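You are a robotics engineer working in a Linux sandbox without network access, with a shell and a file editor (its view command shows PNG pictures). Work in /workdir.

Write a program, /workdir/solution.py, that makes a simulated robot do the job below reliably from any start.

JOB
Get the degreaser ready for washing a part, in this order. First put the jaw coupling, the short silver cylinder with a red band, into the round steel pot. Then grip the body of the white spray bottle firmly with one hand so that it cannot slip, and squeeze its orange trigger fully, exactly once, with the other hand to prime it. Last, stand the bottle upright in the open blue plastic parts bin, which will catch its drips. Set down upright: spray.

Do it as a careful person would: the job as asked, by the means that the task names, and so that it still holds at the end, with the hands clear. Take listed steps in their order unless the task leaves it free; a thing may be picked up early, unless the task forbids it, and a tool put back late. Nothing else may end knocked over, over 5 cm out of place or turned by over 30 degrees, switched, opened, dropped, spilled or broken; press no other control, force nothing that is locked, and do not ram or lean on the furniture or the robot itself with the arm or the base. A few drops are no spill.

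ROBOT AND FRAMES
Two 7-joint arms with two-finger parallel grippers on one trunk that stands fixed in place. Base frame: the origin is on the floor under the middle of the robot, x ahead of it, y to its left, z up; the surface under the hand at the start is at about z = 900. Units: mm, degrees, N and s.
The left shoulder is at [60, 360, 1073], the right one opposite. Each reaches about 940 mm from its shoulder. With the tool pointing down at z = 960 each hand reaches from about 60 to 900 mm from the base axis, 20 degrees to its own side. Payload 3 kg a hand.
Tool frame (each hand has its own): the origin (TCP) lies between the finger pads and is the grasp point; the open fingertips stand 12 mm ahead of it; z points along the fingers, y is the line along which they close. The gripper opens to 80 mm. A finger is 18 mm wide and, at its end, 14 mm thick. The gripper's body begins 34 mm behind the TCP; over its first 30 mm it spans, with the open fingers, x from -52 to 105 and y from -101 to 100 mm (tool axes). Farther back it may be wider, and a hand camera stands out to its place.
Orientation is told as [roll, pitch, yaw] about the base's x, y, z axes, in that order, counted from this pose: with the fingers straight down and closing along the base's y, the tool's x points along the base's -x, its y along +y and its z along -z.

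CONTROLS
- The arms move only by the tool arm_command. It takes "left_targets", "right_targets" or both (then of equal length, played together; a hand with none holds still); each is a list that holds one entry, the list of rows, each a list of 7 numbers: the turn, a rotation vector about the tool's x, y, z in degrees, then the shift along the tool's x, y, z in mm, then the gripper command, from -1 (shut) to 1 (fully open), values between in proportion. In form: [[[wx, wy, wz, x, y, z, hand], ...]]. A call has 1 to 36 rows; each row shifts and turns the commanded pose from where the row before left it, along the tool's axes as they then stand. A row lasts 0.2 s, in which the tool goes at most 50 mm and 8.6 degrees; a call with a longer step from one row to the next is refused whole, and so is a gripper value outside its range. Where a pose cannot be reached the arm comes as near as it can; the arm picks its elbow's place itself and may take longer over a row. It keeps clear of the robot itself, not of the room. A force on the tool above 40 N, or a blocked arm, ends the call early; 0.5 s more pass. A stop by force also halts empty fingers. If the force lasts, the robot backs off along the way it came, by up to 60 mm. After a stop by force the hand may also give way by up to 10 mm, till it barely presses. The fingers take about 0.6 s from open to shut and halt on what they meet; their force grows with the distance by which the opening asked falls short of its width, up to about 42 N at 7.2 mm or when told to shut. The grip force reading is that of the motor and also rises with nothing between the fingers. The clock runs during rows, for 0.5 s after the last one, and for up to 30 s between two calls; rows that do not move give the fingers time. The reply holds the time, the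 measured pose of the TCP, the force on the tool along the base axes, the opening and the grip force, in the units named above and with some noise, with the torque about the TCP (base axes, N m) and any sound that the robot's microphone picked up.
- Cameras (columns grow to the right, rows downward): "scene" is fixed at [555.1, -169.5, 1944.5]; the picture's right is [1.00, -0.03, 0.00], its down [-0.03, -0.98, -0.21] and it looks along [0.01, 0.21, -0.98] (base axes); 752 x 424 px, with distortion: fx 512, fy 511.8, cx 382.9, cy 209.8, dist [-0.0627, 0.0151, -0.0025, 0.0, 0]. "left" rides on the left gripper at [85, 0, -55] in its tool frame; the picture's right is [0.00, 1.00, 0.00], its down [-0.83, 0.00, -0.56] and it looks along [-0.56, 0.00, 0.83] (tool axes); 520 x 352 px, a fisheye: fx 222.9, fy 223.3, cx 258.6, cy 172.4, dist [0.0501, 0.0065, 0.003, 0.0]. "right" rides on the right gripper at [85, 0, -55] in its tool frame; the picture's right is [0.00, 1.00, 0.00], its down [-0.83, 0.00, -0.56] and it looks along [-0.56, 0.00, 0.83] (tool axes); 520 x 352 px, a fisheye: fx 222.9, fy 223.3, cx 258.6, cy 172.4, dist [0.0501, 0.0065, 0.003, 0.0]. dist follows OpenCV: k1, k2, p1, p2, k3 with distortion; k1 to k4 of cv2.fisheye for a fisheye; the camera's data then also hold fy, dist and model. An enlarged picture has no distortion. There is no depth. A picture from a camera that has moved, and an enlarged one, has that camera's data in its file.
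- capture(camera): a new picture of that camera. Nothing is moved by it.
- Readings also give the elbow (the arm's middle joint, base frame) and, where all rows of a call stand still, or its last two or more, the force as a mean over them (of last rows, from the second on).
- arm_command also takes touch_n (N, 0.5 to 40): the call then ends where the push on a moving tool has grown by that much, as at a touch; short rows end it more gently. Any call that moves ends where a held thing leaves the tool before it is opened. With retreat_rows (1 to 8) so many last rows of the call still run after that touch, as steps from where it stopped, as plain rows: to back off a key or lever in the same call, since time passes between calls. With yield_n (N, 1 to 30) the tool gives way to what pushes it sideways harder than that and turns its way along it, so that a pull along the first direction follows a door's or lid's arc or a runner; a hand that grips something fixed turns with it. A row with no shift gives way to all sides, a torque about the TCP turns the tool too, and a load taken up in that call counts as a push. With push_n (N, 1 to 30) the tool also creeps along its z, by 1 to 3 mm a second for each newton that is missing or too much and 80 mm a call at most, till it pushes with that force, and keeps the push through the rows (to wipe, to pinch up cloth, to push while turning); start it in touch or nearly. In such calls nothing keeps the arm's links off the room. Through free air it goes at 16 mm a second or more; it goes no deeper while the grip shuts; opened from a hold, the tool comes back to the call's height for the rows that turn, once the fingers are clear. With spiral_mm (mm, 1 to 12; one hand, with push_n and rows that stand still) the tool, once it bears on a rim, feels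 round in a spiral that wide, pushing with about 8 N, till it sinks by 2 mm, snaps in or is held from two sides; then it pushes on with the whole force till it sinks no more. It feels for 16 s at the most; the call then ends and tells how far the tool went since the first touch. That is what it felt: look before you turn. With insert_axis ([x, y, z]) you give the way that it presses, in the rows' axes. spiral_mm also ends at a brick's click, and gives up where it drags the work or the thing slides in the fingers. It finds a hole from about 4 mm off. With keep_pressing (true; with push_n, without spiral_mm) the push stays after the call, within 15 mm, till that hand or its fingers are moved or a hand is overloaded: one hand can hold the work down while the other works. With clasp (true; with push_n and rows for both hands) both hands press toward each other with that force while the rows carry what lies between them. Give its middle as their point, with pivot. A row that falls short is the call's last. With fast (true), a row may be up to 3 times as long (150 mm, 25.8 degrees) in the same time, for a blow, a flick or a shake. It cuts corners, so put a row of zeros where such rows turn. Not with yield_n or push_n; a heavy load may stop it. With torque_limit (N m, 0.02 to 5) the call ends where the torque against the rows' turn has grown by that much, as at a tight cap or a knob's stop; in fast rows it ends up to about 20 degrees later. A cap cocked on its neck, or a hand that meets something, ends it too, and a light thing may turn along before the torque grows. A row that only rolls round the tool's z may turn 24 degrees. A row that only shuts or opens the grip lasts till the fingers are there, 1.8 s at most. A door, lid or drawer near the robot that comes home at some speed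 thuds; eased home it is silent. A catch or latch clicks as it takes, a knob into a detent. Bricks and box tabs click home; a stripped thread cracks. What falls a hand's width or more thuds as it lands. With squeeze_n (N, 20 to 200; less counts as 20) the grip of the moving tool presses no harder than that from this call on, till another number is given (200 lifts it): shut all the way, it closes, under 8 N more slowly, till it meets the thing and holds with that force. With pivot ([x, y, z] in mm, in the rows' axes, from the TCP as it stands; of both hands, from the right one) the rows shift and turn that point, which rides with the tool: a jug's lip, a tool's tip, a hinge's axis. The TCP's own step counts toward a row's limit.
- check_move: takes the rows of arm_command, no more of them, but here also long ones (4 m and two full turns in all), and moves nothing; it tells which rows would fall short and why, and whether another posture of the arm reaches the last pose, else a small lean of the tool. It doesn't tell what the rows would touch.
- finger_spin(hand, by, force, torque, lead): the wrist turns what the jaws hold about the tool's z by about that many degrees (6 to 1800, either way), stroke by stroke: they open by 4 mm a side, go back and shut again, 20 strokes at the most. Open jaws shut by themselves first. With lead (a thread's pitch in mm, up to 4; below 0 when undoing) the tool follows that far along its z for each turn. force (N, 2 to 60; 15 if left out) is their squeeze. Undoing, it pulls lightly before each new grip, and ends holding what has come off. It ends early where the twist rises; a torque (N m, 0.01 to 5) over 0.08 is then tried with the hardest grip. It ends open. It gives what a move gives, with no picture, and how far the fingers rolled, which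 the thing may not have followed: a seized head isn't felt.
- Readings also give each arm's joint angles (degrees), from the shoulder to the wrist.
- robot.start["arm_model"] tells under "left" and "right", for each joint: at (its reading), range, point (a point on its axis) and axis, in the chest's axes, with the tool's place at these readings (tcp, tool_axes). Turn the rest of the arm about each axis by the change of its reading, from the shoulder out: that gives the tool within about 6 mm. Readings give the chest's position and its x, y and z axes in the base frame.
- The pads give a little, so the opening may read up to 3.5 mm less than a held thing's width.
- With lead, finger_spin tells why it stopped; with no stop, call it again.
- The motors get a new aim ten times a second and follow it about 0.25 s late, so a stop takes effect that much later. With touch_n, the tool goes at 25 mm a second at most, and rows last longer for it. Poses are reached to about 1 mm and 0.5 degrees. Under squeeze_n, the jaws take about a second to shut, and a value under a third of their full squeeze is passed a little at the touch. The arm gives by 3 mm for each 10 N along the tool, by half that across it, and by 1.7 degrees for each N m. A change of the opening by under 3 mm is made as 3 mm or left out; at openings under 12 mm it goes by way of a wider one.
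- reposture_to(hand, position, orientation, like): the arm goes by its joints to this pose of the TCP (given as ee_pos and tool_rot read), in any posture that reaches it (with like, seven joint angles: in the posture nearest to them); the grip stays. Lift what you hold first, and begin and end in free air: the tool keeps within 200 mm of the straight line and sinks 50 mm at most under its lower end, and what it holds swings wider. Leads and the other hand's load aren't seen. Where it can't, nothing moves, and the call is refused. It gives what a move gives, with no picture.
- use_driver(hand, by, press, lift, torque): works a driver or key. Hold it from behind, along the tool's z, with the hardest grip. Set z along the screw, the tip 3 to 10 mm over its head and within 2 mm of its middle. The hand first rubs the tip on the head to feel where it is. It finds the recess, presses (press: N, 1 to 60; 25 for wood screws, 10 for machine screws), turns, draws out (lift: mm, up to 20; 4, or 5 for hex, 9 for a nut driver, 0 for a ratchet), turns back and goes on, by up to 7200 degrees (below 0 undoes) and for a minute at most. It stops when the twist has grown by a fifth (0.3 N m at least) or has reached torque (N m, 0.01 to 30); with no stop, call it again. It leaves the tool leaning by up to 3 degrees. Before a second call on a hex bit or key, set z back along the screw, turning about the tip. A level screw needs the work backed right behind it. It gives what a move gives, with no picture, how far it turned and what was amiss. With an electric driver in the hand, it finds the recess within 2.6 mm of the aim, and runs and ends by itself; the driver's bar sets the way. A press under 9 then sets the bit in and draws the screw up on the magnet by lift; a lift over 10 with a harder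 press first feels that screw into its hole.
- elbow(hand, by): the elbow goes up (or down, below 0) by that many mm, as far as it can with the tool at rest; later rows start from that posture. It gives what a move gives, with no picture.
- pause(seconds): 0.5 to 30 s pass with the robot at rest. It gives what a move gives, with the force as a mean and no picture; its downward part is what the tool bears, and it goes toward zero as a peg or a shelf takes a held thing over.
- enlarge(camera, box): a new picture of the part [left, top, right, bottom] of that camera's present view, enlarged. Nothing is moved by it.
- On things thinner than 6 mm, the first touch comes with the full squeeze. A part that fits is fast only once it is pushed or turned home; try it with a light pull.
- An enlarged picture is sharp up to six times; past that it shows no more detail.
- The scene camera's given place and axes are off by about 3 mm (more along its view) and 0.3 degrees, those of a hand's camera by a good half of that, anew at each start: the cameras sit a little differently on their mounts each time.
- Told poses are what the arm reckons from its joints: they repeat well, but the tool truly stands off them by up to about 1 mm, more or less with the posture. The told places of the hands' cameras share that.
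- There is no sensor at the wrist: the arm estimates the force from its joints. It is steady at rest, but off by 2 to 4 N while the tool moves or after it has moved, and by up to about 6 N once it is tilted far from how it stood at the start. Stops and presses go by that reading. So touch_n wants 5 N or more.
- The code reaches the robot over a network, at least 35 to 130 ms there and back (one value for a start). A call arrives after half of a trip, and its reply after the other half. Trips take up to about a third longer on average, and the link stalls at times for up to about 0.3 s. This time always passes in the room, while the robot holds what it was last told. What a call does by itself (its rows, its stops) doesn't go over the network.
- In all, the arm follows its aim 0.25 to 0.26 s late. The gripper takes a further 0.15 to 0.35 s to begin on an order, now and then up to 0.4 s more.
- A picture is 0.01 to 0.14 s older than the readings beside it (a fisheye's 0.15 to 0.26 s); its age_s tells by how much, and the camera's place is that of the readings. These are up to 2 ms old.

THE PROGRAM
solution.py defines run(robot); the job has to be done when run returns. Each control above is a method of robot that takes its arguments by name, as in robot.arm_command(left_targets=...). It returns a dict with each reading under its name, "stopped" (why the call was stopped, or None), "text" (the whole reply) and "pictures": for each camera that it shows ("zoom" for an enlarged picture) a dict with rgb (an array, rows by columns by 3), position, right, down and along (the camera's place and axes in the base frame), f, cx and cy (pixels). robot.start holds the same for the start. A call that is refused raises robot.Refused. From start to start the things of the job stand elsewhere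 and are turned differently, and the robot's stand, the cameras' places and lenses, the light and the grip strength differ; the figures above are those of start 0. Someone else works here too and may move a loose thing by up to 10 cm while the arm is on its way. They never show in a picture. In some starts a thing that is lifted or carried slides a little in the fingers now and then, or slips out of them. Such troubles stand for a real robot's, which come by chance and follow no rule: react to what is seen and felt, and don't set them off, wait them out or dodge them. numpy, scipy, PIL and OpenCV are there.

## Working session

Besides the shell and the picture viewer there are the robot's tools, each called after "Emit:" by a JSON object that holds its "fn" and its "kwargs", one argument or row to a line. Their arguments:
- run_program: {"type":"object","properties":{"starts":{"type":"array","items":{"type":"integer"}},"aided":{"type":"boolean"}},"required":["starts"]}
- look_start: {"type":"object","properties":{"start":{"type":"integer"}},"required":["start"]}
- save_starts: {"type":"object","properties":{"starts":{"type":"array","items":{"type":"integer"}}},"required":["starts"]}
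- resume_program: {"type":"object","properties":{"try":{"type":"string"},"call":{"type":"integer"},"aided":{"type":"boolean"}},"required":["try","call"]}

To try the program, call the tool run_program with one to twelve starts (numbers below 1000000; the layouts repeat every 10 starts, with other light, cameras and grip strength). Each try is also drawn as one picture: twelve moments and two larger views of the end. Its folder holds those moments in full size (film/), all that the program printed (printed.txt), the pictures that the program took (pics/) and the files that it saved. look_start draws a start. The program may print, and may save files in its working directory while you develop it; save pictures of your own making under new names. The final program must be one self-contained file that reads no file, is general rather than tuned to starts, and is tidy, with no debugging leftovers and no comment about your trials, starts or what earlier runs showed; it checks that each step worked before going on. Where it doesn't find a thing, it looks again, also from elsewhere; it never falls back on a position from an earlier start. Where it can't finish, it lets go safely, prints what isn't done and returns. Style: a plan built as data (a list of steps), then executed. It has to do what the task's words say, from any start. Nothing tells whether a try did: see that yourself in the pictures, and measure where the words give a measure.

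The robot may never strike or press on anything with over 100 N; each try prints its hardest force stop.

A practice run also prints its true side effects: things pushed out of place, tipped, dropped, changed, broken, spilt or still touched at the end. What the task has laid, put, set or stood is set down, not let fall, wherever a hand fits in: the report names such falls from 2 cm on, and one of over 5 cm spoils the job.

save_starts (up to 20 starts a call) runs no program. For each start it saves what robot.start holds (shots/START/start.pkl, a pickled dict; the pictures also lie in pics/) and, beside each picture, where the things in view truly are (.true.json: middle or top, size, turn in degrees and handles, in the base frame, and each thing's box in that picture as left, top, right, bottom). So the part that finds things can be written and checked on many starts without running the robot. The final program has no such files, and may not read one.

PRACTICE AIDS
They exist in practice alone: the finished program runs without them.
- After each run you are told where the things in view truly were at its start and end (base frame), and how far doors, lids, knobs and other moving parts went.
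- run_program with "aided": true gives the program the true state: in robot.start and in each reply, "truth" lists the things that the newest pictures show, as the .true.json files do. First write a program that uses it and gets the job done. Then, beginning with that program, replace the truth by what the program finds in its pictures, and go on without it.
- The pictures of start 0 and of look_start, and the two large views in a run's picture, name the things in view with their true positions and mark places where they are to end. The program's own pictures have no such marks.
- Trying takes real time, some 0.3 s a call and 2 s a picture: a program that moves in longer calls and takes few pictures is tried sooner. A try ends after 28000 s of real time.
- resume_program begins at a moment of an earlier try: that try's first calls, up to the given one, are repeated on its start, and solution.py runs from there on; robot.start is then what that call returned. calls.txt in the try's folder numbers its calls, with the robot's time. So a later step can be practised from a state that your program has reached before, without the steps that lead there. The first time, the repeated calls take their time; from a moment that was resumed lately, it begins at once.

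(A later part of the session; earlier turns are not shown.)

```bash
cd /workdir; cat src/00_head.py src/10_vision.py
```

```text
"""Get the degreaser ready for washing a part.

The jaw coupling goes into the steel pot; one hand grips the spray bottle's body while the other
squeezes its trigger once; then the bottle is stood in the blue bin.

Units are mm, degrees and N, in the robot's base frame.
A hand pose is (x, y, z, heading, tilt): the fingers point along `heading`, `tilt` below level, and
close along a level line. Past a tilt of 90 they point backward, with the hand's camera on top.
A thing's place is (x, y, z of its foot, yaw); the bottle's yaw is the way its nozzle points.
"""
from collections import Counter, deque, namedtuple
from contextlib import suppress
from itertools import product

import cv2
import numpy as np
from scipy.spatial.distance import cdist
from scipy.spatial.transform import Rotation

# --------------------------------------------------------------------------------------------
# The bench and the things on it
# --------------------------------------------------------------------------------------------

TABLE_Z = 900.0
BENCH_X, BENCH_Y = (300.0, 1060.0), (-720.0, 560.0)  # the part of the bench that is searched

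COUPLING_RADIUS, COUPLING_HEIGHT = 26.0, 56.0
POT_RADIUS, POT_HEIGHT = 48.5, 80.0
BIN_HALF_LENGTH, BIN_HALF_WIDTH, BIN_HEIGHT = 100.0, 70.0, 90.0
POT_FLOOR, BIN_FLOOR = 6.0, 4.0  # above the bench


def unit(angle):
    """Level unit vectors at the given angles."""
    a = np.radians(angle)
    return np.stack([np.cos(a), np.sin(a), np.zeros_like(a)], -1)


def wrap(angle, near=0.0):
    """The same angle, within half a turn of `near`."""
    return (angle - near + 180.0) % 360.0 - 180.0 + near


def apart(a, b):
    """Level distance between places."""
    return np.linalg.norm(np.asarray(a)[..., :2] - np.asarray(b)[..., :2], axis=-1)


def placed(points, place):
    """Points given in a thing's own frame, in the base frame."""
    return points @ np.array([unit(place[3]), unit(place[3] + 90.0), [0, 0, 1]]) + place[:3]


def tool_axes(heading, tilt):
    """The tool's x, y and z axes as matrix columns."""
    t = np.radians(tilt)[..., None]
    ahead, up = unit(heading), np.array([0.0, 0.0, 1.0])
    return np.stack([-ahead * np.sin(t) - up * np.cos(t), unit(heading + 90.0),
                     ahead * np.cos(t) - up * np.sin(t)], -1)


def poses(xyz, heading, tilt):
    """Hand poses from positions and angles that broadcast against each other."""
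    xyz = np.asarray(xyz, float)
    return np.stack(np.broadcast_arrays(xyz[..., 0], xyz[..., 1], xyz[..., 2], heading, tilt), -1)


def raised(pose, by):
    return pose + np.multiply.outer(by, [0.0, 0.0, 1.0, 0.0, 0.0])


def backed(pose, by):
    """The pose drawn back along its fingers, or straight up where these point steeply down."""
    tilt = np.where(abs(pose[..., 4] - 90.0) < 30.0, 90.0, pose[..., 4])
    return poses(pose[..., :3] - by * tool_axes(pose[..., 3], tilt)[..., 2], pose[..., 3], pose[..., 4])


# --------------------------------------------------------------------------------------------
# Seeing
# --------------------------------------------------------------------------------------------

FAINT, SURE = 0.28, 0.5  # scores of a match that is worth following, and of one that counts as found
MOVED_AT_MOST = 130.0  # how far round its last place a thing is looked for first


def ramp(value, zero, one):
    return np.clip((value - zero) / (one - zero), 0.0, 1.0)


def plane_grid(x_range, y_range, z, step):
    """Points of a level plane, as an array of rows (y) by columns (x) by 3."""
    x, y = np.meshgrid(np.arange(*x_range, step), np.arange(*y_range, step))
    return np.stack([x, y, np.full_like(x, z, dtype=float)], -1)


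class View:
    """A picture with its camera. Colours are judged against the colour of the bench's wood."""

    def __init__(self, picture, wood=None):
        self.picture = picture
        self.position = np.asarray(picture["position"], float)
        self.axes = np.array([picture["right"], picture["down"], picture["along"]], float)
        self.rgb = picture["rgb"].astype(np.float32) + 4.0
        self.wood = self._wood_colour() if wood is None else wood

    def _wood_colour(self):
        """The mean colour of the bench where it looks like wood, its near parts counting most."""
        grid = plane_grid(BENCH_X, BENCH_Y, TABLE_Z, 10.0)
        rgb = self.colours(grid).reshape(-1, 3)
        red, green, blue = rgb.T
        woody = ((red > 1.05 * green) & (red < 1.5 * green) & (green > 1.12 * blue)
                 & (green < 1.7 * blue) & (red > 45))
        if woody.sum() < 50:
            return np.array([140.0, 114.0, 85.0])
        return np.average(rgb, 0, woody / np.linalg.norm(grid - self.position, axis=-1).ravel() ** 3)

    def project(self, points):
        """Pixel columns and rows of points; what lies behind the camera lands outside."""
        pic = self.picture
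        x, y, z = np.moveaxis((points - self.position) @ self.axes.T, -1, 0)
        k = pic.get("dist")
        if pic.get("model") == "fisheye":
            r = np.hypot(x, y) + 1e-9
            t = np.arctan2(r, z)
            bent = t * np.polyval([k[3], k[2], k[1], k[0], 1.0], t * t) / r
            u, v, seen = x * bent, y * bent, t < 1.1
        else:
            u, v = x / np.maximum(z, 1.0), y / np.maximum(z, 1.0)
            r2 = u * u + v * v
            seen = (z > 1.0) & (r2 < 4.0)
            if k is not None:
                gain = np.polyval([k[4], k[1], k[0], 1.0], r2)
                u, v = (u * gain + 2 * k[2] * u * v + k[3] * (r2 + 2 * u * u),
                        v * gain + 2 * k[3] * u * v + k[2] * (r2 + 2 * v * v))
        pixels = np.stack([pic["cx"] + pic["f"] * u, pic["cy"] + pic.get("fy", pic["f"]) * v], -1)
        return np.where(seen[..., None], pixels, -100.0)

    def shows(self, points):
        """Which of the points fall inside the picture."""
        pixels = self.project(points)
        return ((pixels >= 0) & (pixels < self.rgb.shape[1::-1])).all(-1)

    def blank_out(self, points):
        """Treat the part of the picture that the points enclose as unseen."""
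        pixels = self.project(points[self.shows(points)]).astype(np.int32)
        if len(pixels):
            cv2.fillConvexPoly(self.rgb, cv2.convexHull(pixels), 0)

    def colours(self, grid):
        """The picture's colour at each point of a grid; zero where it isn't in the picture."""
        pixels = self.project(grid).astype(np.float32)
        return cv2.remap(self.rgb, pixels, None, cv2.INTER_LINEAR, borderValue=0)

    def tones(self, grid):
        """How much each point of a grid looks like each colour (0 to 1), and its log brightness."""
        rgb = self.colours(grid)
        seen = (rgb.min(-1) > 3.0).astype(np.float32)
        red, green, blue = np.moveaxis(np.log(np.maximum(rgb, 1.0) / self.wood), -1, 0)
        warmth = red - blue
        redness = red - green - 0.7 * (green - blue)
        plain = seen * ramp(abs(redness), 0.3, 0.15)
        grey = plain * ramp(warmth, -0.14, -0.36) * ramp(warmth, -1.1, -0.85)
        tones = {
            "seen": seen,
            "light": green * seen,
            "wood": seen * ramp(abs(warmth), 0.28, 0.16) * ramp(abs(redness), 0.14, 0.08)
                    * ramp(green, -1.3, -1.0),
            "grey": grey,
            "white": grey * ramp(green, -0.6, -0.2),
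            "orange": seen * ramp(warmth, 0.15, 0.5) * ramp(redness, 0.9, 0.6)
                      * ramp(redness, -0.35, -0.2),
            "red": seen * ramp(redness, 0.35, 0.7) * ramp(warmth, -0.1, 0.2),
            "blue": seen * ramp(green - blue, -0.76, -0.92) * ramp(warmth, -1.0, -1.3),
        }
        tones["label"] = np.minimum(tones["grey"] + tones["orange"] + tones["red"], 1.0)
        return {name: tone.astype(np.float32) for name, tone in tones.items()}


def ring_mean(image, step, inner, outer):
    """The mean of a level map over a ring round each of its cells."""
    reach = int(outer / step) + 1
    r = np.hypot(*np.mgrid[-reach:reach + 1, -reach:reach + 1]) * step
    kernel = ramp(r, outer + step / 2, outer - step / 2)
    if inner > 0:
        kernel *= ramp(r, inner - step / 2, inner + step / 2)
    return cv2.filter2D(image, -1, kernel / kernel.sum(), borderType=cv2.BORDER_CONSTANT)


def peaks(score, grid, count, spacing):
    """The best few points of a score map, each with its score."""
    score, found = score.copy(), []
    for _ in range(count):
        best = np.unravel_index(np.argmax(score), score.shape)
        found.append((float(score[best]), grid[best]))
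        score[apart(grid, grid[best]) < spacing] = -1.0
    return found


def search_grid(near, radius, z, step):
    """A level grid round a place, or over the whole bench."""
    if near is None:
        return plane_grid(BENCH_X, BENCH_Y, z, step)
    return plane_grid((near[0] - radius, near[0] + radius), (near[1] - radius, near[1] + radius),
                      z, step)


class RoundThing:
    """A thing that is found by the rings that its round top shows."""

    def __init__(self, radius, height, likeness):
        self.radius, self.height, self.likeness = radius, height, likeness
        self.outline = np.array([[*(radius * unit(a))[:2], z]
                                 for a in range(0, 360, 30) for z in (0, height)])

    def find(self, view, near=None, radius=0.0, step=2.0):
        """The best match in the view as (score, place)."""
        foot = TABLE_Z if near is None else near[2]
        grid = search_grid(near, radius + 1.4 * self.radius, foot + self.height, step)
        tones = view.tones(grid)
        score = self.likeness(lambda tone, *ring: ring_mean(tones[tone], step, *ring)
                              / np.maximum(ring_mean(tones["seen"], step, *ring), 0.6))
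        if near is not None:
            score[apart(grid, near) > radius] = 0.0
        best, point = peaks(score, grid, 1, step)[0]
        return best, np.array([point[0], point[1], foot, 0.0])

    def confirm(self, view, place):
        """The best match near a place, as (score, place)."""
        return self.find(view, place, 22.0, 1.5)

    def measure(self, view, place):
        """The best match close to a place, finely, as (score, place)."""
        return self.find(view, place, 14.0, 0.5)


def coupling_likeness(ring):
    """A bright disc with a dark bore."""
    disc = (ring("white", 10, 23) + ring("grey", 10, 23)) / 2
    bore = np.tanh(ring("light", 8.5, 12) - ring("light", 3, 7.5))
    edge = np.maximum(ring("light", 21, 24.5) - ring("light", 25.5, 29), 0.0)
    return disc * np.maximum(bore, 0.0) ** 0.5 * (0.5 + 0.5 * np.tanh(3 * edge))


def pot_likeness(ring):
    """A grey disc with a thin bright rim."""
    edge = np.maximum(ring("grey", 43, 48) - ring("grey", 49.5, 55), 0.0)
    rim = ring("light", 46.2, 48.2) - (ring("light", 42.5, 45.2) + ring("light", 49.2, 52)) / 2
    return ring("grey", 0, 43) ** 2 * edge ** 0.5 * (0.3 + 0.7 * np.tanh(5 * np.maximum(rim, 0.0)))


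def climb(merit, place, steps, halvings):
    """Move a place uphill in ever smaller steps; a step of 0 holds that number."""
    moves = [move for move in np.diag(np.array(steps, float)) if move.any()]
    moves += [a + sign * b for i, a in enumerate(moves) for b in moves[:i] for sign in (1, -1)]
    place, best = np.array(place, float), merit(place)
    for level in range(halvings):
        for _ in range(8):
            before = best
            for move in moves:
                for trial in (place + move / 2 ** level, place - move / 2 ** level):
                    value = merit(trial)
                    if value > best:
                        place, best = trial, value
            if best == before:
                break
    place[3] = wrap(place[3])
    return place


class SolidThing:
    """A thing that is found by laying the outlines of its convex parts over the picture."""

    def __init__(self, parts, hint, judged_by):
        self.parts = [(tone, np.array(points, float)) for tone, points in parts]
        self.outline = np.vstack([points for _, points in self.parts])
        self.splits = np.cumsum([len(points) for _, points in self.parts])[:-1]
        self.tones = sorted({tone for tone, _ in parts})
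        self.hint, self.judged_by = hint, judged_by

    def find(self, view, near=None, radius=0.0):
        """The best match in the view, turned any way, as (score, place)."""
        foot = TABLE_Z if near is None else near[2]
        grid = search_grid(near, radius + 70.0, foot, 4.0)
        hint = self.hint(lambda tone, z, inner, outer:
                         ring_mean(view.tones(grid + [0, 0, z])[tone], 4.0, inner, outer))
        if near is not None:
            hint[apart(grid, near) > radius] = 0.0
        matches = [(0.0, np.array([0.0, 0.0, foot, 0.0]))]
        for score, point in peaks(hint, grid, 3, 70.0):
            if score > 0.05:
                overlay = Overlay(self, view, np.append(point, 0.0), 100)
                turned = sorted((np.append(point, yaw) for yaw in range(-180, 180, 15)),
                                key=overlay.gain, reverse=True)
                place = max((climb(overlay.gain, start, (12, 12, 0, 10), 2) for start in turned[:5]),
                            key=overlay.gain)
                matches.append(self.confirm(view, place, turns=(0, 180)))
        return max(matches, key=lambda match: match[0])

    def confirm(self, view, place, turns=(0,)):
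        """The best match of the colours near a place, as (score, place)."""
        overlay = Overlay(self, view, place, 300)
        place = max((climb(overlay.gain, place + [0, 0, 0, turn], (6, 6, 0, 6), 4) for turn in turns),
                    key=overlay.gain)
        return overlay.agreement(place), place

    def measure(self, view, place):
        """The best match of the edges near a place, as (score, place)."""
        overlay = Overlay(self, view, place, 400)
        for blur in (3.0, 1.2):
            overlay.find_edges(blur)
            place = climb(overlay.edge_fit, place, (blur, blur, 0, blur), 3)
        return overlay.edge_fit(place), place


class Overlay:
    """A distortion-free cut of a view round a thing, on which the thing's model is drawn."""

    WEIGHTS = {"orange": 3.0, "white": 1.0, "label": 0.5, "blue": 1.0}

    def __init__(self, thing, view, place, size):
        self.thing, self.eye, self.size = thing, view.position, size
        outline = placed(thing.outline, place)
        shown = view.shows(outline)
        rays = (outline[shown] if shown.sum() > 3 else outline) - self.eye
        rays /= np.linalg.norm(rays, axis=1, keepdims=True)
        along = rays.max(0) + rays.min(0)
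        along /= np.linalg.norm(along)
        right = view.axes[0] - along * (view.axes[0] @ along)
        right /= np.linalg.norm(right)
        self.axes = np.array([right, np.cross(along, right), along])
        local = rays @ self.axes.T
        self.f = size / 2 / min(1.3 * abs(local[:, :2] / local[:, 2:]).max(), 1.5)
        cut = self.eye + plane_grid((-size / 2, size / 2), (-size / 2, size / 2), self.f, 1.0) @ self.axes
        self.rgb, tones = view.colours(cut), view.tones(cut)
        self.seen = tones["seen"]
        self.maps = {tone: cv2.GaussianBlur(tones[tone], (0, 0), 1.1) for tone in thing.tones}
        against = tones["wood"] + 0.4 * (1 - tones["wood"]) if "blue" in thing.tones else 1.0
        self.gains = {tone: self.WEIGHTS[tone] * (share - against * (1 - share)) * self.seen
                      for tone, share in self.maps.items()}
        self.slopes = None

    def masks(self, place):
        """Where each of the thing's colours shows if it stands at the place."""
        thing = self.thing
        local = (placed(thing.outline, place) - self.eye) @ self.axes.T
        pixels = 16 * (self.f * local[:, :2] / np.maximum(local[:, 2:], 1.0) + self.size / 2)
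        pixels = np.split(pixels.round().astype(np.int32), thing.splits)
        eye = (self.eye - place[:3]) @ np.array([unit(place[3]), unit(place[3] + 90), [0, 0, 1]]).T
        depth = [np.linalg.norm(eye - np.clip(eye, p.min(0), p.max(0))) for _, p in thing.parts]
        drawn = np.zeros((self.size, self.size), np.uint8)
        for i in np.argsort(depth)[::-1]:
            number = 1 + thing.tones.index(thing.parts[i][0])
            cv2.fillConvexPoly(drawn, cv2.convexHull(pixels[i]), number, shift=4)
        return {tone: (drawn == 1 + i).view(np.uint8) for i, tone in enumerate(thing.tones)}

    def gain(self, place):
        return sum(cv2.mean(self.gains[tone], mask)[0] * cv2.countNonZero(mask)
                   for tone, mask in self.masks(place).items())

    def agreement(self, place):
        """The share of the telling parts that shows their colour; 0 if most are out of view."""
        masks = self.masks(place)
        shares = []
        for tone in self.thing.judged_by:
            seen = cv2.mean(self.seen, masks[tone])[0]
            shares.append(cv2.mean(self.maps[tone], masks[tone])[0] / seen if seen > 0.5 else 0.0)
        return min(shares)

    def find_edges(self, blur):
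        smooth = cv2.GaussianBlur(np.log(self.rgb + 15.0), (0, 0), blur)
        inside = cv2.erode(self.seen, np.ones((int(5 * blur),) * 2), borderValue=0)
        self.slopes = np.stack(np.gradient(smooth, axis=(1, 0)), -1) * blur, inside

    def edge_fit(self, place):
        """How much of the model's outline runs along edges of the picture (0 to 1)."""
        masks = self.masks(place)
        shapes = [sum(masks.values())] + ([masks["orange"]] if "orange" in masks else [])
        lines = [line[:, 0] for shape in shapes
                 for line in cv2.findContours(shape, cv2.RETR_LIST, cv2.CHAIN_APPROX_NONE)[0]]
        if not lines:
            return 0.0
        columns, rows = np.vstack(lines).T
        normals = np.vstack([np.roll(line, 3, 0) - np.roll(line, -3, 0) for line in lines])
        normals = normals[:, ::-1] * [1, -1] / (np.linalg.norm(normals, axis=1)[:, None] + 1e-6)
        slopes, inside = (image[rows, columns] for image in self.slopes)
        across = np.linalg.norm(np.einsum("pcd,pd->pc", slopes, normals), axis=1)
        along = np.linalg.norm(np.einsum("pcd,pd->pc", slopes, normals[:, ::-1] * [1, -1]), axis=1)
        strength = np.maximum(across - along, 0.0)
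        return float((inside * strength / (strength + 0.12)).sum() / (inside.sum() + 50.0))


def lofted(*sections):
    """Points on level sections (z, half length, half width, squareness)."""
    c, s = unit(np.arange(0.0, 360.0, 15.0))[:, :2].T
    return np.vstack([np.column_stack([a * np.sign(c) * abs(c) ** (2 / n),
                                       b * np.sign(s) * abs(s) ** (2 / n), np.full(len(c), z)])
                      for z, a, b, n in sections])


def slab(half_width, *profile):
    """Points of a side profile (u, z) drawn out to both sides."""
    return [(u, v, z) for u, z in profile for v in (-half_width, half_width)]


BOTTLE_PARTS = [
    ("label", lofted((0, 48, 26, 2.8), (6, 52, 29, 2.8), (95, 52, 29, 2.8))),
    ("white", lofted((95, 52, 29, 2.8), (108, 50, 27.5, 2.7), (120, 45, 24.5, 2.6),
                     (132, 39, 21.3, 2.5))),
    ("white", lofted((132, 39, 21.3, 2.5), (160, 25, 19.5, 2.2), (181, 14.5, 14.3, 2))),
    ("white", lofted((181, 14, 14, 2), (209, 14, 14, 2))),
    ("orange", lofted((209, 16.5, 16.5, 2), (227, 16.5, 16.5, 2))),
    ("orange", lofted((227, 11, 11, 2), (239, 11, 11, 2))),
    ("white", slab(11.5, (-35, 239), (10, 239), (41, 246), (43.5, 249), (43.5, 268), (41, 270),
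                   (-19, 267), (-27, 264), (-33, 256))),
    ("white", slab(11.5, (-35, 246), (-39.5, 231), (-33, 225.5), (-17, 238))),
    ("orange", slab(8, (44, 251.5), (57.5, 251.5), (57.5, 267), (44, 267))),
    ("orange", slab(6.5, (31, 244), (40, 246), (47, 221), (39, 221))),
    ("orange", slab(6.5, (39, 221), (47, 221), (44.5, 201), (38.5, 201))),
]
BIN_PARTS = [("blue", slab(BIN_HALF_WIDTH, (-BIN_HALF_LENGTH, 0), (-BIN_HALF_LENGTH, BIN_HEIGHT),
                           (60, BIN_HEIGHT), (BIN_HALF_LENGTH, 42), (BIN_HALF_LENGTH, 0)))]


def bottle_hint(ring):
    """White at the head and the shoulder, with orange near the collar."""
    return (ring("white", 262, 0, 10) * ring("white", 130, 0, 18)
            * ramp(ring("orange", 235, 0, 60), 0.0, 0.04) * (1.1 - ring("white", 262, 35, 60)))


def bin_hint(ring):
    return ring("blue", 45, 0, 100)


THINGS = {
    "coupling": RoundThing(COUPLING_RADIUS, COUPLING_HEIGHT, coupling_likeness),
    "pot": RoundThing(POT_RADIUS, POT_HEIGHT, pot_likeness),
    "bottle": SolidThing(BOTTLE_PARTS, bottle_hint, ("orange", "white")),
    "bin": SolidThing(BIN_PARTS, bin_hint, ("blue",)),
}


def identify(name, views, near=None):
    """The place of a thing on which the views agree best, with each view's match; or None."""
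    thing, best, most = THINGS[name], None, SURE
    for finder in views:
        score, guess = thing.find(finder, near, MOVED_AT_MOST)
        if score > FAINT:
            matches = [(view, *thing.confirm(view, guess)) for view in views]
            matches = [match for match in matches if match[1] > FAINT and apart(match[2], guess) < 30]
            support = sum(score for _, score, _ in matches)
            if support > most:
                best, most = matches, support
    return best


def mean_place(matches):
    """The mean of the places that agree with the surest, the sure and near views counting most."""
    views, scores, places = map(np.array, zip(*matches))
    surest = places[np.argmax(scores)]
    offsets = places - surest
    offsets[:, 3] = wrap(offsets[:, 3])
    distances = np.linalg.norm([view.position - surest[:3] for view in views], axis=1)
    return surest + np.average(offsets, 0, (scores / distances) ** 2 * (abs(offsets[:, 3]) < 15.0))
```

```bash
cd /workdir; cat src/20_arm.py src/30_hand.py
```

```text
# --------------------------------------------------------------------------------------------
# Foreseeing what a move of an arm does
# --------------------------------------------------------------------------------------------

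MIN_GAP = 10.0  # least room that a planned move leaves round the arm
MIN_SLACK = 3.0  # least angle that it leaves before a joint's end
OVERHEAD = 150.0  # a plain way to a pose comes down on it from this high
CLUTTER_HEIGHT = 45.0  # allowed for whatever else lies on the bench

# Upright blocks with round corners: (u of the middle, half length, half width, rounding, foot, top)
BLOCKS = {
    "coupling": [(0, 0, 0, COUPLING_RADIUS, 0, COUPLING_HEIGHT)],
    "pot": [(0, 0, 0, POT_RADIUS, 0, POT_HEIGHT)],
    "bin": [(0, BIN_HALF_LENGTH, BIN_HALF_WIDTH, 0, 0, BIN_HEIGHT)],
    "bottle": [(0, 27, 3, 26, 0, 125), (0, 20, 0, 22, 125, 165), (0, 3, 0, 19, 165, 226),
               (9, 49, 12, 0, 226, 270), (39, 9, 7, 0, 200, 226)],
}

# Balls (x, y, z, radius) that cover the hand and the last link, in the tool's axes
HAND_BALLS = np.array(
    [(0, y, z, 24) for y in (-82, -50, -17, 17, 50, 82) for z in (-55, -93)]
    + [(0, side * 47, 2, 12) for side in (-1, 1)] + [(0, side * 58, -20, 13) for side in (-1, 1)]
    + [(0, side * 68, -130, 30) for side in (-1, 1)]
    + [(-40, 0, -64, 25), (91, 0, -67, 22), (50, 0, -84, 20)]
    + [(0, 0, -135, 46), (0, 0, -175, 48), (0, 0, -215, 52), (0, 0, -255, 48)], float)
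# Balls that cover a thing that is carried, in its own frame
LOAD_BALLS = {
    "coupling": np.array([(0, 0, 26, 34)], float),
    "bottle": np.array([(u, 0, z, 33) for u in (-24, 24) for z in (27, 85)]
                       + [(0, 0, 145, 35), (-15, 0, 248, 30), (32, 0, 245, 32)], float),
}


def thing_gap(name, place, points):
    """Distance from points to a thing."""
    offset = points - place[..., :3]
    u = abs((offset * unit(place[..., 3])).sum(-1)[..., None] - [b[0] for b in BLOCKS[name]])
    v = abs((offset * unit(place[..., 3] + 90.0)).sum(-1))[..., None]
    _, length, width, rounding, foot, top = np.array(BLOCKS[name], float).T
    level = np.hypot(np.maximum(u - length, 0), np.maximum(v - width, 0)) - rounding
    upright = np.maximum(foot - offset[..., 2:], offset[..., 2:] - top)
    return np.hypot(np.maximum(level, 0), np.maximum(upright, 0)).min(-1)


def on_tool(balls, tcp, tool):
    """Balls that ride with the tool, in the base frame, for each of its positions and axes."""
    centres = balls[:, :3] @ tool.transpose(0, 2, 1) + tcp[:, None]
    return np.dstack([centres, np.broadcast_to(balls[:, 3], centres.shape[:2])])


class Bench:
    """What a move has to keep clear of: the bench, the things, the clutter and the other arm."""

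    CELL = 5.0

    def __init__(self, things, room, arm_balls=None):
        self.things, self.room, self.arm_balls = things, room, arm_balls

    @classmethod
    def mapped(cls, things, views):
        """Clutter is assumed wherever no view shows bare wood and no known thing stands."""
        grid = plane_grid(BENCH_X, BENCH_Y, TABLE_Z, cls.CELL)
        bare = np.max([view.tones(grid)["wood"] for view in views], 0) > 0.5
        for name, place in things.items():
            bare |= thing_gap(name, place, grid) < 22.0
        clutter = cv2.morphologyEx((~bare).astype(np.uint8), cv2.MORPH_OPEN, np.ones((2, 2)))
        return cls(things, cls.CELL * cv2.distanceTransform(1 - clutter, cv2.DIST_L2, 5))

    def without(self, *names):
        return Bench({n: p for n, p in self.things.items() if n not in names},
                     self.room, self.arm_balls)

    def with_thing(self, name, place):
        return Bench({**self.things, name: place}, self.room, self.arm_balls)

    def with_arm(self, balls):
        return Bench(self.things, self.room, balls)

    def beside(self, hand):
        """The bench with that hand's arm as it stands."""
        return self.with_arm(hand.arm.balls(hand.joints)[0])

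    def cases(self, chosen):
        """The bench for some of many cases, where a thing or the other arm stands differently in each."""
        things = {name: place[chosen] if place.ndim == 3 else place for name, place in self.things.items()}
        return Bench(things, self.room, self.arm_balls[chosen] if np.ndim(self.arm_balls) == 3 else self.arm_balls)

    def clutter_room(self, points):
        """Level distance to the nearest clutter; none is left outside the map."""
        column = np.round((points[..., 0] - BENCH_X[0]) / self.CELL).astype(int)
        row = np.round((points[..., 1] - BENCH_Y[0]) / self.CELL).astype(int)
        rows, columns = self.room.shape
        inside = (row >= 0) & (row < rows) & (column >= 0) & (column < columns)
        return self.room[row.clip(0, rows - 1), column.clip(0, columns - 1)] * inside

    def floor_room(self, points):
        """Level distance from points on the bench to the nearest thing of any kind."""
        return np.min([self.clutter_room(points)]
                      + [thing_gap(name, place, points) for name, place in self.things.items()], 0)

    def gap(self, balls, table=True):
        """The least room round each set of balls (sets by balls by 4)."""
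        points, height = balls[..., :3], balls[..., 2] - TABLE_Z
        gap = np.hypot(self.clutter_room(points), np.maximum(height - CLUTTER_HEIGHT, 0))
        if table:
            gap = np.minimum(gap, height)
        for name, place in self.things.items():
            gap = np.minimum(gap, thing_gap(name, place, points))
        if self.arm_balls is not None:
            other, radii = self.arm_balls[..., :3].swapaxes(-1, -2), self.arm_balls[..., None, :, 3]
            squared = ((points ** 2).sum(-1)[..., None] + (other ** 2).sum(-2)[..., None, :]
                       - 2 * points @ other)
            gap = np.minimum(gap, (np.sqrt(abs(squared)) - radii).min(-1))
        return (gap - balls[..., 3]).min(-1)


class Arm:
    """An arm's kinematics, for many moves at once. The arm takes the least joint motion."""

    def __init__(self, model, chest_position, chest_axes, side):
        chest, self.side = np.array(chest_axes, float), side
        self.rest = np.radians(model["at"])
        self.limits = np.radians(model["range"]).T
        self.points = np.array(model["point"]) @ chest + chest_position
        self.axes = np.array(model["axis"]) @ chest
        self.axes /= np.linalg.norm(self.axes, axis=1, keepdims=True)
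        self.crosses = [np.cross(np.eye(3), axis) for axis in self.axes]
        self.tcp = np.array(model["tcp"]) @ chest + chest_position
        self.tool = Rotation.from_matrix((np.array(model["tool_axes"]) @ chest).T).as_matrix()
        self.shoulder = self.points[1]

    def forward(self, joints):
        """The TCP, the tool's axes, and each joint's point and axis."""
        turn, shift = np.tile(np.eye(3), (len(joints), 1, 1)), np.zeros((len(joints), 3))
        points, axes = [], []
        for i, cross in enumerate(self.crosses):
            points.append(turn @ self.points[i] + shift)
            axes.append(turn @ self.axes[i])
            angle = (joints[:, i] - self.rest[i])[:, None, None]
            turn = turn @ (np.eye(3) + np.sin(angle) * cross + (1 - np.cos(angle)) * (cross @ cross))
            shift = points[-1] - turn @ self.points[i]
        return turn @ self.tcp + shift, turn @ self.tool, np.stack(points, 1), np.stack(axes, 1)

    def _cover(self, tcp, tool, points, axes):
        upper, elbow, wrist = points[:, 2], points[:, 3], points[:, 4]
        back = axes[:, 4] * np.sign(((elbow - wrist) * axes[:, 4]).sum(-1))[:, None]
        bulge = -self.side * axes[:, 5]  # the two forearms curve out to opposite sides
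        flange = tcp - 207.0 * tool[..., 2]
        links = [(upper, 75), (elbow + 55 * axes[:, 3], 65), (elbow - 55 * axes[:, 3], 65),
                 (wrist + 330 * back, 65), (wrist + 260 * back, 60),
                 (wrist + 195 * back + 45 * bulge, 55), (wrist + 130 * back + 75 * bulge, 42),
                 (wrist + 65 * back + 80 * bulge, 45), (wrist + 75 * bulge, 58), (wrist, 60),
                 ((wrist + flange) / 2, 55)]
        links = np.stack([np.column_stack([c, np.full(len(c), r)]) for c, r in links], 1)
        return np.concatenate([links, on_tool(HAND_BALLS, tcp, tool)], 1)

    def balls(self, joints):
        """Balls that cover the arm in each of the postures."""
        return self._cover(*self.forward(np.atleast_2d(joints)))

    def _gap(self, state, bench, load):
        gap = bench.gap(self._cover(*state))
        if load is not None:
            gap = np.minimum(gap, bench.gap(on_tool(load, *state[:2]), table=False))
        return gap

    def _strain(self, joints):
        """A cost for postures near a joint's end or near full stretch, and the least slack."""
        slack = np.degrees(np.minimum(joints - self.limits[0], self.limits[1] - joints))
        slack[:, 3] = np.minimum(slack[:, 3], np.degrees(joints[:, 3]) - 32.0)
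        return 2 * (ramp(slack, 30.0, MIN_SLACK) ** 2).sum(1), slack.min(1)

    def trace(self, joints, start, moves, margin=0.0):
        """Follow straight moves, each (poses, bench, load), for many cases at once.

        Gives the joints at the end and a cost, which is infinite where the moves can't be made.
        An arm that starts too near to something may move, as long as it gets no nearer.
        """
        start, *goals = np.broadcast_arrays(np.atleast_2d(start), *[move[0] for move in moves])
        joints = np.array(np.broadcast_to(joints, (len(start), 7)))
        cost = np.zeros(len(start))
        for goal, (_, bench, load) in zip(goals, moves):
            alive = np.isfinite(cost)
            if alive.any():
                joints[alive], more = self._follow(joints[alive], start[alive], goal[alive],
                                                   bench.cases(alive), load, margin)
                cost[alive] += more
            start = goal
        return joints, cost

    def _follow(self, joints, start, goal, bench, load, margin):
        span = np.maximum(np.linalg.norm((goal - start)[:, :3], axis=1),
                          4.0 * abs(goal - start)[:, 3:].max(1))
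        steps = int(np.clip(span.max() / 25.0, 2, 22))
        cost, state = span / 300.0, self.forward(joints)
        least_gap = np.minimum(MIN_GAP + margin, self._gap(state, bench, load) - 1.5)
        least_slack = np.minimum(MIN_SLACK + margin, self._strain(joints)[1] - 0.5)
        for share in np.append(np.arange(1, steps + 1) / steps, 1.0):
            aim = start + share * (goal - start)
            tcp, tool, points, axes = state
            twist = np.cross(tool, tool_axes(aim[:, 3], aim[:, 4]), axis=1).sum(2) / 2
            error = np.hstack([(aim[:, :3] - tcp) / 1000.0, twist])
            jacobian = np.dstack([np.cross(axes, tcp[:, None] - points) / 1000.0, axes])
            square = jacobian.transpose(0, 2, 1) @ jacobian + 1e-5 * np.eye(6)
            change = (jacobian @ np.linalg.solve(square, error[..., None]))[..., 0]
            joints = joints + change.clip(-0.5, 0.5)
            state = self.forward(joints)
            gap, (strain, slack) = self._gap(state, bench, load), self._strain(joints)
            cost += 0.15 * abs(change).sum(1) + (strain + 4 * ramp(gap, 60.0, MIN_GAP) ** 2) / steps
            lurches = abs(change).max(1) > 0.1 + 0.012 * span / steps
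            cost[lurches | (gap < least_gap) | (slack < least_slack)] = np.inf
        cost[np.linalg.norm(state[0] - goal[:, :3], axis=1) > 3.0] = np.inf
        return joints, cost

    def route(self, joints, start, goal, bench, load=None, then=(), margin=0.0):
        """Waypoints of a clear way to a pose, after which the moves `then` work too; or None.

        With a load, the way keeps the goal's tilt and height.
        """
        random = np.random.default_rng(0)
        for count in (100, 600):
            shares = np.stack([random.uniform(0, 0.5, count), random.uniform(0.5, 1, count)])
            detours = random.uniform([-240, -240, 0, -30, -40], [120, 240, 260, 30, 40],
                                     (2, count, 5)) * random.uniform(0, 1, (count, 1))
            ways = start + shares[..., None] * (goal - start) + detours
            ways[:, 0] = [start + (goal - start) / 3, goal - (goal - start) / 3]
            ways[:, 1], ways[:, 2] = raised(goal, OVERHEAD), raised(start, OVERHEAD)
            ways[:, 3:9] = [[start], [goal]]
            ways[:, 3:9, 2] = np.maximum(ways[:, 3:9, 2], TABLE_Z + np.linspace(200, 460, 6))
            ways[..., 4] = ways[..., 4].clip(min(start[4], goal[4]), max(start[4], goal[4]))
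            if load is not None:
                ways[..., 2], ways[..., 4] = goal[2], goal[4]
            moves = [(pose, bench, load) for pose in (*ways, goal)] + list(then)
            _, cost = self.trace(joints, start, moves, margin)
            best = int(np.argmin(cost))
            if np.isfinite(cost[best]):
                return [goal] if best == 0 else [*ways[:, best], goal]
        return None


# --------------------------------------------------------------------------------------------
# Driving a hand
# --------------------------------------------------------------------------------------------

FAST, LOADED, SLOW, CREEP = 44.0, 26.0, 14.0, 4.0  # longest step of a row
WIDE_OPEN = 80.0
ROWS_PER_CALL = 36

PARKING = np.array([300.0, 430.0, 1290.0, 0.0, 90.0])  # of the left hand; mirrored for the right
PARKED_POSTURES = [[0.0, -52.3, -8.0, 129.0, -6.5, 103.0, -6.4],  # elbow up
                   [40.0, -62.0, -23.9, 127.2, -22.5, 111.0, 19.8],  # elbow out
                   [-40.0, -53.3, 11.5, 128.8, 9.5, 103.7, -30.8]]  # elbow in


class Setback(Exception):
    """A step went otherwise than planned. The job goes on from a new look at the bench."""

    blame = 1  # how much it counts against the grips that were tried


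class DeadEnd(Setback):
    """A setback that would come again with the same grip."""

    blame = 3


class Hand:
    """One arm with its gripper."""

    def __init__(self, robot, name):
        start = robot.start
        self.robot, self.name, self.reading = robot, name, start
        self.side = 1.0 if name == "left" else -1.0
        self.arm = Arm(start["arm_model"][name], start["chest position"], start["chest axes"], self.side)
        self.parking = self.on_own_side(PARKING)
        self.other = None
        self.grip_order = 1.0
        self.rough_heading = 0.0  # tells which way round the wrist is wound
        self.blame = Counter()  # for each grip, since the last action that worked

    def on_own_side(self, left_pose):
        return left_pose * np.array([1.0, self.side, 1.0, self.side, 1.0])

    def _read(self, what):
        return np.array(self.reading[f"{self.name}_{what}"], float)

    @property
    def joints(self):
        return np.radians(self._read("joint angles"))

    @property
    def width(self):
        return float(self._read("grip_width"))

    @property
    def squeeze(self):
        return float(self._read("grasp_force"))

    @property
    def axes(self):
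        turn = Rotation.from_euler("xyz", self._read("tool_rot"), degrees=True).as_matrix()
        return turn * [-1.0, 1.0, -1.0]

    @property
    def pose(self):
        _, y, z = self.axes.T
        heading = wrap(np.degrees(np.arctan2(-y[0], y[1])), self.rough_heading)
        tilt = wrap(np.degrees(np.arctan2(-z[2], z @ unit(heading))), 90.0)
        return poses(self._read("ee_pos"), heading, tilt)

    def _send(self, rows, **options):
        """Play rows; gives the reason if they were stopped."""
        rows = [[*map(float, row), self.grip_order] for row in rows]
        for first in range(0, len(rows), ROWS_PER_CALL):
            targets = {f"{self.name}_targets": [rows[first:first + ROWS_PER_CALL]]}
            self.reading = self.robot.arm_command(**targets, **options)
            if self.reading["stopped"]:
                return self.reading["stopped"]
        return None

    def _rows(self, goal, step):
        """Rows along the straight way to a pose, eased in and out."""
        start, axes = self.pose, self.axes
        self.rough_heading = (start[3] + goal[3]) / 2
        span = max(np.linalg.norm((goal - start)[:3]), 6.0 * np.linalg.norm((goal - start)[3:]))
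        count = int(np.pi / 2 * span / step) + 1
        rows, at = [], start
        for share in np.sin(np.pi / 2 * np.arange(1, count + 1) / count) ** 2:
            pose = start + share * (goal - start)
            turned = tool_axes(pose[3], pose[4])
            rows.append([*Rotation.from_matrix(axes.T @ turned).as_rotvec(degrees=True),
                         *(pose - at)[:3] @ axes])
            at, axes = pose, turned
        return rows

    def move(self, goal, step=FAST):
        """Go straight to a pose through free air."""
        if np.linalg.norm(goal - self.pose) < 0.8:
            return
        stopped = self._send(self._rows(goal, step))
        if stopped:
            raise Setback(f"the {self.name} hand was {stopped}")
        if np.linalg.norm(goal - self.pose) > 12.0:
            raise Setback(f"the {self.name} hand fell short of a pose")

    def feel(self, goal, force):
        """Go gently toward a pose till something is touched. Gives the distance that is left.

        The force is only estimated, so a touch counts when it comes twice at the same place.
        """
        left = np.inf
        for _ in range(5):
            stopped = self._send(self._rows(goal, CREEP), touch_n=force)
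            before, left = left, float(np.linalg.norm((goal - self.pose)[:3]))
            if not stopped or before - left < 2.0:
                break
        return left

    def take_posture(self, joints):
        """Bring the parked arm into a posture; its own drifts from move to move."""
        if abs(np.degrees(self.joints) - joints).max() > 1.5:
            with suppress(self.robot.Refused):
                self.reading = self.robot.reposture_to(
                    hand=self.name, position=self.parking[:3].tolist(), orientation=[0, 0, 0], like=joints)

    def open_to(self, width):
        self.grip_order = float(np.clip(2.0 * width / WIDE_OPEN - 1.0, -1.0, 1.0))
        for _ in range(3):
            if abs(self.width - width) < 1.0:
                break
            self._send(np.zeros((3, 6)))

    def shut(self):
        """Shut the fingers with full force. Gives the width of what they hold."""
        self.grip_order = -1.0
        if self._send(np.zeros((6, 6))):
            self._send(np.zeros((4, 6)))
        return self.width

    def holds(self):
        return self.grip_order == -1.0 and self.width > 6.0

    def settle(self):
        self.reading = self.robot.pause(seconds=0.5)
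```

```bash
cd /workdir; cat src/40_planner.py src/60_plan.py
```

```text
# --------------------------------------------------------------------------------------------
# Choosing hands, grips and places
# --------------------------------------------------------------------------------------------

# A part that is gripped: the openings with which the fingers go round it and let go of it, and the
# openings that they read when they hold it
Part = namedtuple("Part", "name entry loose widths")
HUB = Part("coupling", WIDE_OPEN, 42.0, (33.0, 58.0))
NECK = Part("bottle's neck", 64.0, 64.0, (8.0, 22.5))
BODY = Part("bottle's body", WIDE_OPEN, WIDE_OPEN, (46.0, 62.0))
TRIGGER = Part("fully drawn trigger", WIDE_OPEN, WIDE_OPEN, (42.0, 53.5))

# A point in the thing's frame, the hand's heading against the thing's yaw, its tilt, how far the
# pads' middle goes beyond the point, how much lower the fingers go in and out, and a cost for a
# grip that is less sure
Grip = namedtuple("Grip", "part u z turn tilt beyond dip cost", defaults=[0.0, 0.0, 0.0])
# The bottle is carried with level fingers that close round its neck, under the collar, so that it
# can neither swing nor slide out. From the sides they have to pass under the trigger.
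CARRYING_GRIPS = {
    "coupling": [Grip(HUB, 0, 51, 0, 90), Grip(HUB, 0, 52, 0, 75, cost=5.0)],
    "bottle": [Grip(NECK, 0, 197, 180 + turn, 180, beyond=20) for turn in (0, -27, 27)]
              + [Grip(NECK, 0, 189, 180 + side * turn, 180, beyond=20, dip=6, cost=cost)
                 for side in (-1, 1) for turn, cost in ((60, 2.0), (88, 2.0), (104, 12.0))],
}
BODY_GRIP = Grip(BODY, -27, 98, 0, 30)
TRIGGER_GRIPS = [Grip(TRIGGER, 15.5, 205.5, side * 90, 15) for side in (-1, 1)]

# The actions. A hand comes to its standoff straight from its parking pose, or from overhead.
Grasp = namedtuple("Grasp", "hand grip overhead")
Carry = namedtuple("Carry", "thing grasp source target container")
Prime = namedtuple("Prime", "hold squeeze")

CONTAINER = {"coupling": "pot", "bottle": "bin"}
LIFTS = {"coupling": (105.0, 300.0), "bottle": (32.0, 70.0, 116.0)}
STANDOFF = 110.0  # from where a hand goes straight in
PAD_MIDDLE = 3.0  # ahead of the TCP
MIDDLE_HEADING = 45.0  # of those that a wrist can turn to
CARRY_COST = 12.0
# More room and slack than the least: asked of the next action, of later ones, and of one under way
MARGIN_NOW, MARGIN_LATER, MARGIN_AT_A_PINCH = 3.0, 7.0, -2.5


def grip_pose(place, grip, heading=None):
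    """The hand's pose for a grip on a thing at the place, with the grip's own heading or the given."""
    if heading is None:
        heading = wrap(place[..., 3] + grip.turn, MIDDLE_HEADING)
    fingers = tool_axes(heading, np.full_like(heading, grip.tilt))[..., 2]
    pads = place[..., :3] + grip.u * unit(place[..., 3]) + [0.0, 0.0, grip.z]
    return poses(pads + (grip.beyond - PAD_MIDDLE) * fingers, heading, grip.tilt)


def held_place(pose, grip):
    """The place of a thing that a hand at this pose holds."""
    place = np.array([0.0, 0.0, 0.0, wrap(pose[3] - grip.turn)])
    place[:3] = (pose - grip_pose(place, grip))[:3]
    return place


def load_balls(name, grip):
    """Balls that cover a gripped thing, in the tool's axes."""
    pose, balls = grip_pose(np.zeros(4), grip), LOAD_BALLS[name]
    return np.column_stack([(balls[:, :3] - pose[:3]) @ tool_axes(pose[3], pose[4]), balls[:, 3]])


def turned_about(points, yaws):
    """Places at each of the points with each of the yaws."""
    return np.array([(*point[:3], yaw) for point in points for yaw in yaws], float).reshape(-1, 4)


def places_inside(name, container):
    """The ways in which a thing may stand in its container."""
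    if name == "coupling":
        return turned_about([container[:3] + [0, 0, POT_FLOOR]], range(-120, 121, 15))
    yaws = [container[3] + end + skew for end in (0, 180) for skew in range(-24, 25, 12)]
    return turned_about([container[:3] + [0, 0, BIN_FLOOR]], yaws)


def moves_in(target, overhead, outer, inner):
    """The moves to a pose, with what they must keep clear of before and after the standoff."""
    before = backed(target, STANDOFF)
    return [(raised(before, overhead), outer, None), (before, outer, None), (target, inner, None)]


def way_over(carry, joints, start, bench, margin=0.0):
    """Waypoints that take a held thing over its target, no higher than need be; or None.

    Where the arm can't lift it that high on the spot, it climbs on the way.
    """
    (hand, grip, _), bench = carry.grasp, bench.without(carry.thing)
    load, down = load_balls(carry.thing, grip), grip_pose(carry.target, grip)
    inside = bench.without("pot") if carry.container == "pot" else bench
    lifts = LIFTS[carry.thing]
    for lift, at_once in [(lift, np.inf) for lift in lifts] + [(lifts[-1], lifts[0])]:
        over = raised(down, lift)
        up = raised(start, min(over[2] - start[2], at_once))
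        lifted, cost = hand.arm.trace(joints, start, [(up, bench, load)], margin)
        hanging = on_tool(load, over[None, :3], tool_axes(over[None, 3], over[None, 4]))
        if np.isfinite(cost[0]) and bench.gap(hanging, table=False)[0] > MIN_GAP + margin:
            then = [(down, inside, None), (backed(down, STANDOFF), inside, None)]
            way = hand.arm.route(lifted, up, over, bench, load, then, margin)
            if way is not None:
                return [up, *way]
    return None


def workable(carry, bench):
    """Whether a whole carry can be made by its parked hand."""
    hand, grip, overhead = carry.grasp
    target, bench = grip_pose(carry.source, grip), bench.beside(hand.other)
    moves = moves_in(target, overhead, bench, bench.without(carry.thing))
    joints, cost = hand.arm.trace(hand.joints, hand.pose, moves)
    return np.isfinite(cost[0]) and way_over(carry, joints, target, bench, MARGIN_NOW) is not None


def reach(hand, grip, name, places, bench, margin, inner=None, lift=0.0):
    """The ways in which a parked hand gets to grip a thing at the places, and can lift it.

    Gives for each way the number of the place, the overhead, the joints at the end and a cost.
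    """
    targets = grip_pose(places, grip)
    offset = targets[:, :3] - hand.arm.shoulder
    outward = np.degrees(np.arctan2(offset[:, 1], offset[:, 0])) + (180.0 if grip.tilt > 90 else 0.0)
    likely = (abs(wrap(targets[:, 3] - outward)) < 110.0) & (np.linalg.norm(offset, axis=1) < 1000.0)
    overheads = [OVERHEAD] if margin >= MARGIN_LATER else [OVERHEAD, 0.0]
    number, overhead = np.tile(np.flatnonzero(likely), len(overheads)), np.repeat(overheads, likely.sum())
    outer, inner = bench.with_thing(name, places[:, None]).cases(number), (inner or bench).cases(number)
    moves = moves_in(targets[number], overhead, outer, inner) + [(raised(targets[number], lift), inner, None)]
    joints, cost = hand.arm.trace(hand.joints, hand.pose, moves, margin)
    cost += np.where(overhead > 0, 0.0, 1.0) + (grip.cost + hand.blame[grip] ** 3) / 2
    found = np.isfinite(cost)
    return number[found], overhead[found], joints[found], cost[found]


class Relay:
    """The carries that can bring a thing from where it is into its container.

    The places are the thing's present one, free spots on the bench (if asked for) and the goals.
    """

    def __init__(self, name, hands, bench, over_spots):
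        self.name, self.hands, self.bench = name, hands, bench.without(name)
        now, round_thing = bench.things[name], name == "coupling"
        self.sources = turned_about([now], range(-120, 121, 15) if round_thing else [now[3]])
        spots = plane_grid((480, 860), (-330, 340), TABLE_Z, 45.0).reshape(-1, 3)
        self.spots = turned_about(spots[(self.bench.floor_room(spots) > 80.0) & over_spots],
                                  range(-90, 91, 45) if round_thing else range(-180, 180, 20))
        self.goals = places_inside(name, bench.things[CONTAINER[name]])
        self.places = np.vstack([self.sources, self.spots, self.goals])
        number = np.arange(len(self.places))
        self.is_source = number < len(self.sources)
        self.is_goal = number >= len(self.sources) + len(self.spots)
        self.links = [self._links(hand, grip) for hand in hands for grip in CARRYING_GRIPS[name]]

    def _links(self, hand, grip):
        """The places that a hand can serve with a grip, and the cost of each carry between them."""
        name, bench, lifts = self.name, self.bench.beside(hand.other), LIFTS[self.name]
        inside, rim = (bench.without("pot"), lifts[0]) if name == "coupling" else (bench, lifts[-1])
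        ways = [reach(hand, grip, name, self.sources, bench, MARGIN_NOW, lift=lifts[0]),
                reach(hand, grip, name, self.spots, bench, MARGIN_LATER, lift=lifts[0]),
                reach(hand, grip, name, self.goals, bench, MARGIN_NOW, inside, rim)]
        ways[1][0][:] += len(self.sources)
        ways[2][0][:] += len(self.sources) + len(self.spots)
        served, overhead, joints, cost = map(np.concatenate, zip(*ways))
        costs = CARRY_COST + cost[:, None] + cost + 0.5 * cdist(joints, joints, "cityblock")
        costs[cdist(joints, joints, "chebyshev") > 2.4] = np.inf
        return hand, grip, served, overhead, costs

    def spread(self, ending):
        """The cost from each place on, given the cost of ending up at each."""
        ahead = ending.copy()
        for _ in range(3):
            for _, _, served, _, costs in self.links:
                np.minimum.at(ahead, served, (costs + ahead[served]).min(1, initial=np.inf))
        return ahead

    def to_container(self):
        return self.spread(np.where(self.is_goal, 0.0, np.inf))

    def first_carries(self, ahead):
        """The carries from the present place that leave least to do, each with the whole cost."""
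        options = []
        for (hand, grip, served, overhead, costs), last in product(self.links, (True, False)):
            allowed = self.is_source[served, None] & ~self.is_source[served] & (self.is_goal[served] == last)
            total = np.where(allowed, costs + ahead[served], np.inf)
            for best in np.argsort(total, axis=None)[:3]:
                i, j = np.unravel_index(best, total.shape)
                carry = Carry(self.name, Grasp(hand, grip, overhead[i]), *self.places[served[[i, j]]],
                              CONTAINER[self.name] if last else None)
                options.append((total[i, j], carry))
        return options

    def primings(self, places, margin):
        """For each of the places, the cost of priming the bottle there, and the way to do it."""
        least, ways = np.full(len(places), np.inf), [None] * len(places)
        for holder, squeezer in (self.hands, self.hands[::-1]):
            held, overhead, joints, cost = reach(holder, BODY_GRIP, "bottle", places, self.bench.beside(squeezer), margin)
            balls = holder.arm.balls(joints)
            balls[:, -len(HAND_BALLS):, 3] -= margin  # the room between the two hands never varies
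            bench = self.bench.with_arm(balls)
            for grip in TRIGGER_GRIPS:
                for i, over, _, more in zip(*reach(squeezer, grip, "bottle", places[held], bench, margin)):
                    if cost[i] + more < least[held[i]]:
                        least[held[i]] = cost[i] + more
                        ways[held[i]] = Prime(Grasp(holder, BODY_GRIP, overhead[i]), Grasp(squeezer, grip, over))
        return least, ways

    def to_container_primed(self):
        """The cost from each free spot on, for a bottle that has yet to be primed."""
        cost = np.full(len(self.places), np.inf)
        cost[~self.is_source & ~self.is_goal] = self.primings(self.spots, MARGIN_LATER)[0]
        ahead = self.spread(cost + np.minimum(self.to_container(), 10 * CARRY_COST))
        return np.where(self.is_goal, np.inf, ahead)


# --------------------------------------------------------------------------------------------
# The plan
# --------------------------------------------------------------------------------------------

def best_carry(job, options, at_most=np.inf):
    """The cheapest of the (cost, carry) options that can be made in full; or None."""
    options = sorted(options, key=lambda option: option[0])
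    return next((carry for cost, carry in options if cost < at_most and workable(carry, job.bench)), None)


def carry_to_container(job, name):
    """A carry straight into the container if there is a fair one, else the first of several."""
    for over_spots, at_most in ((False, 3.3 * CARRY_COST), (True, np.inf)):
        relay = Relay(name, job.hands, job.bench, over_spots)
        carry = best_carry(job, relay.first_carries(relay.to_container()), at_most)
        if carry is not None:
            return carry
    return None


def next_for_coupling(job):
    """Carry the coupling on; where the bottle is in the way, that is stood aside first."""
    carry = carry_to_container(job, "coupling")
    if carry is None:
        relay = Relay("bottle", job.hands, job.bench, over_spots=True)
        room = np.minimum(*(apart(relay.places, job.bench.things[name]) for name in ("coupling", "pot")))
        ahead = relay.to_container_primed() + 4 * CARRY_COST * ramp(room, 280.0, 130.0)
        carry = best_carry(job, relay.first_carries(ahead))
    return carry


def next_for_priming(job):
    """Prime the bottle where it stands, or first stand it where both hands get at it with ease."""
    if job.squeezed:
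        raise Setback("the trigger didn't go fully home, and may not be squeezed again")
    relay = Relay("bottle", job.hands, job.bench, over_spots=False)
    (cost,), (priming,) = relay.primings(relay.sources, MARGIN_NOW)
    if cost < 2.5 * CARRY_COST:
        return priming
    relay = Relay("bottle", job.hands, job.bench, over_spots=True)
    return best_carry(job, relay.first_carries(relay.to_container_primed())) or priming


def next_for_bin(job):
    return carry_to_container(job, "bottle")


def bottle_in_bin(job):
    bottle, parts_bin = job.bench.things["bottle"], job.bench.things["bin"]
    offset = bottle[:3] - parts_bin[:3]
    return (abs(offset @ unit(parts_bin[3])) < BIN_HALF_LENGTH - 35.0
            and abs(offset @ unit(parts_bin[3] + 90.0)) < BIN_HALF_WIDTH - 25.0)


Step = namedtuple("Step", "aim is_done next_action")

PLAN = [
    Step("put the jaw coupling into the pot", lambda job: job.potted, next_for_coupling),
    Step("hold the bottle and squeeze its trigger once", lambda job: job.primed, next_for_priming),
    Step("stand the bottle in the bin", bottle_in_bin, next_for_bin),
]
SKILLS = {Carry: Job.carry, Prime: Job.prime}
MOST_ACTIONS, MOST_SETBACKS = 20, 8


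def recover(job, setback):
    """Let go of everything and note what has moved, so that the hands can leave safely."""
    print("Setback:", setback)
    for hand, grip, _ in job.tried:
        hand.blame[grip] += getattr(setback, "blame", 1)
    try:
        job.withdraw()
        if job.bench is not None:
            job.look_for_changes(*job.bench.things)
    except (Setback, job.robot.Refused) as trouble:
        print("While letting go:", trouble)


def run(robot):
    job, steps, actions, setbacks = Job(robot), list(PLAN), 0, 0
    while setbacks <= MOST_SETBACKS:
        try:
            job.survey()
            while steps and steps[0].is_done(job):
                print("Done:", steps.pop(0).aim)
            if not steps or actions == MOST_ACTIONS or setbacks == MOST_SETBACKS:
                break
            action, actions = steps[0].next_action(job), actions + 1
            if action is None:
                job.postures.rotate()
                raise Setback("found no way to reach the things from this posture")
            SKILLS[type(action)](job, action)
            for hand in job.hands:
                hand.blame.clear()
        except (Setback, robot.Refused) as setback:
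            recover(job, setback)
            setbacks += 1
    for step in steps:
        print("Not done:", step.aim)
```

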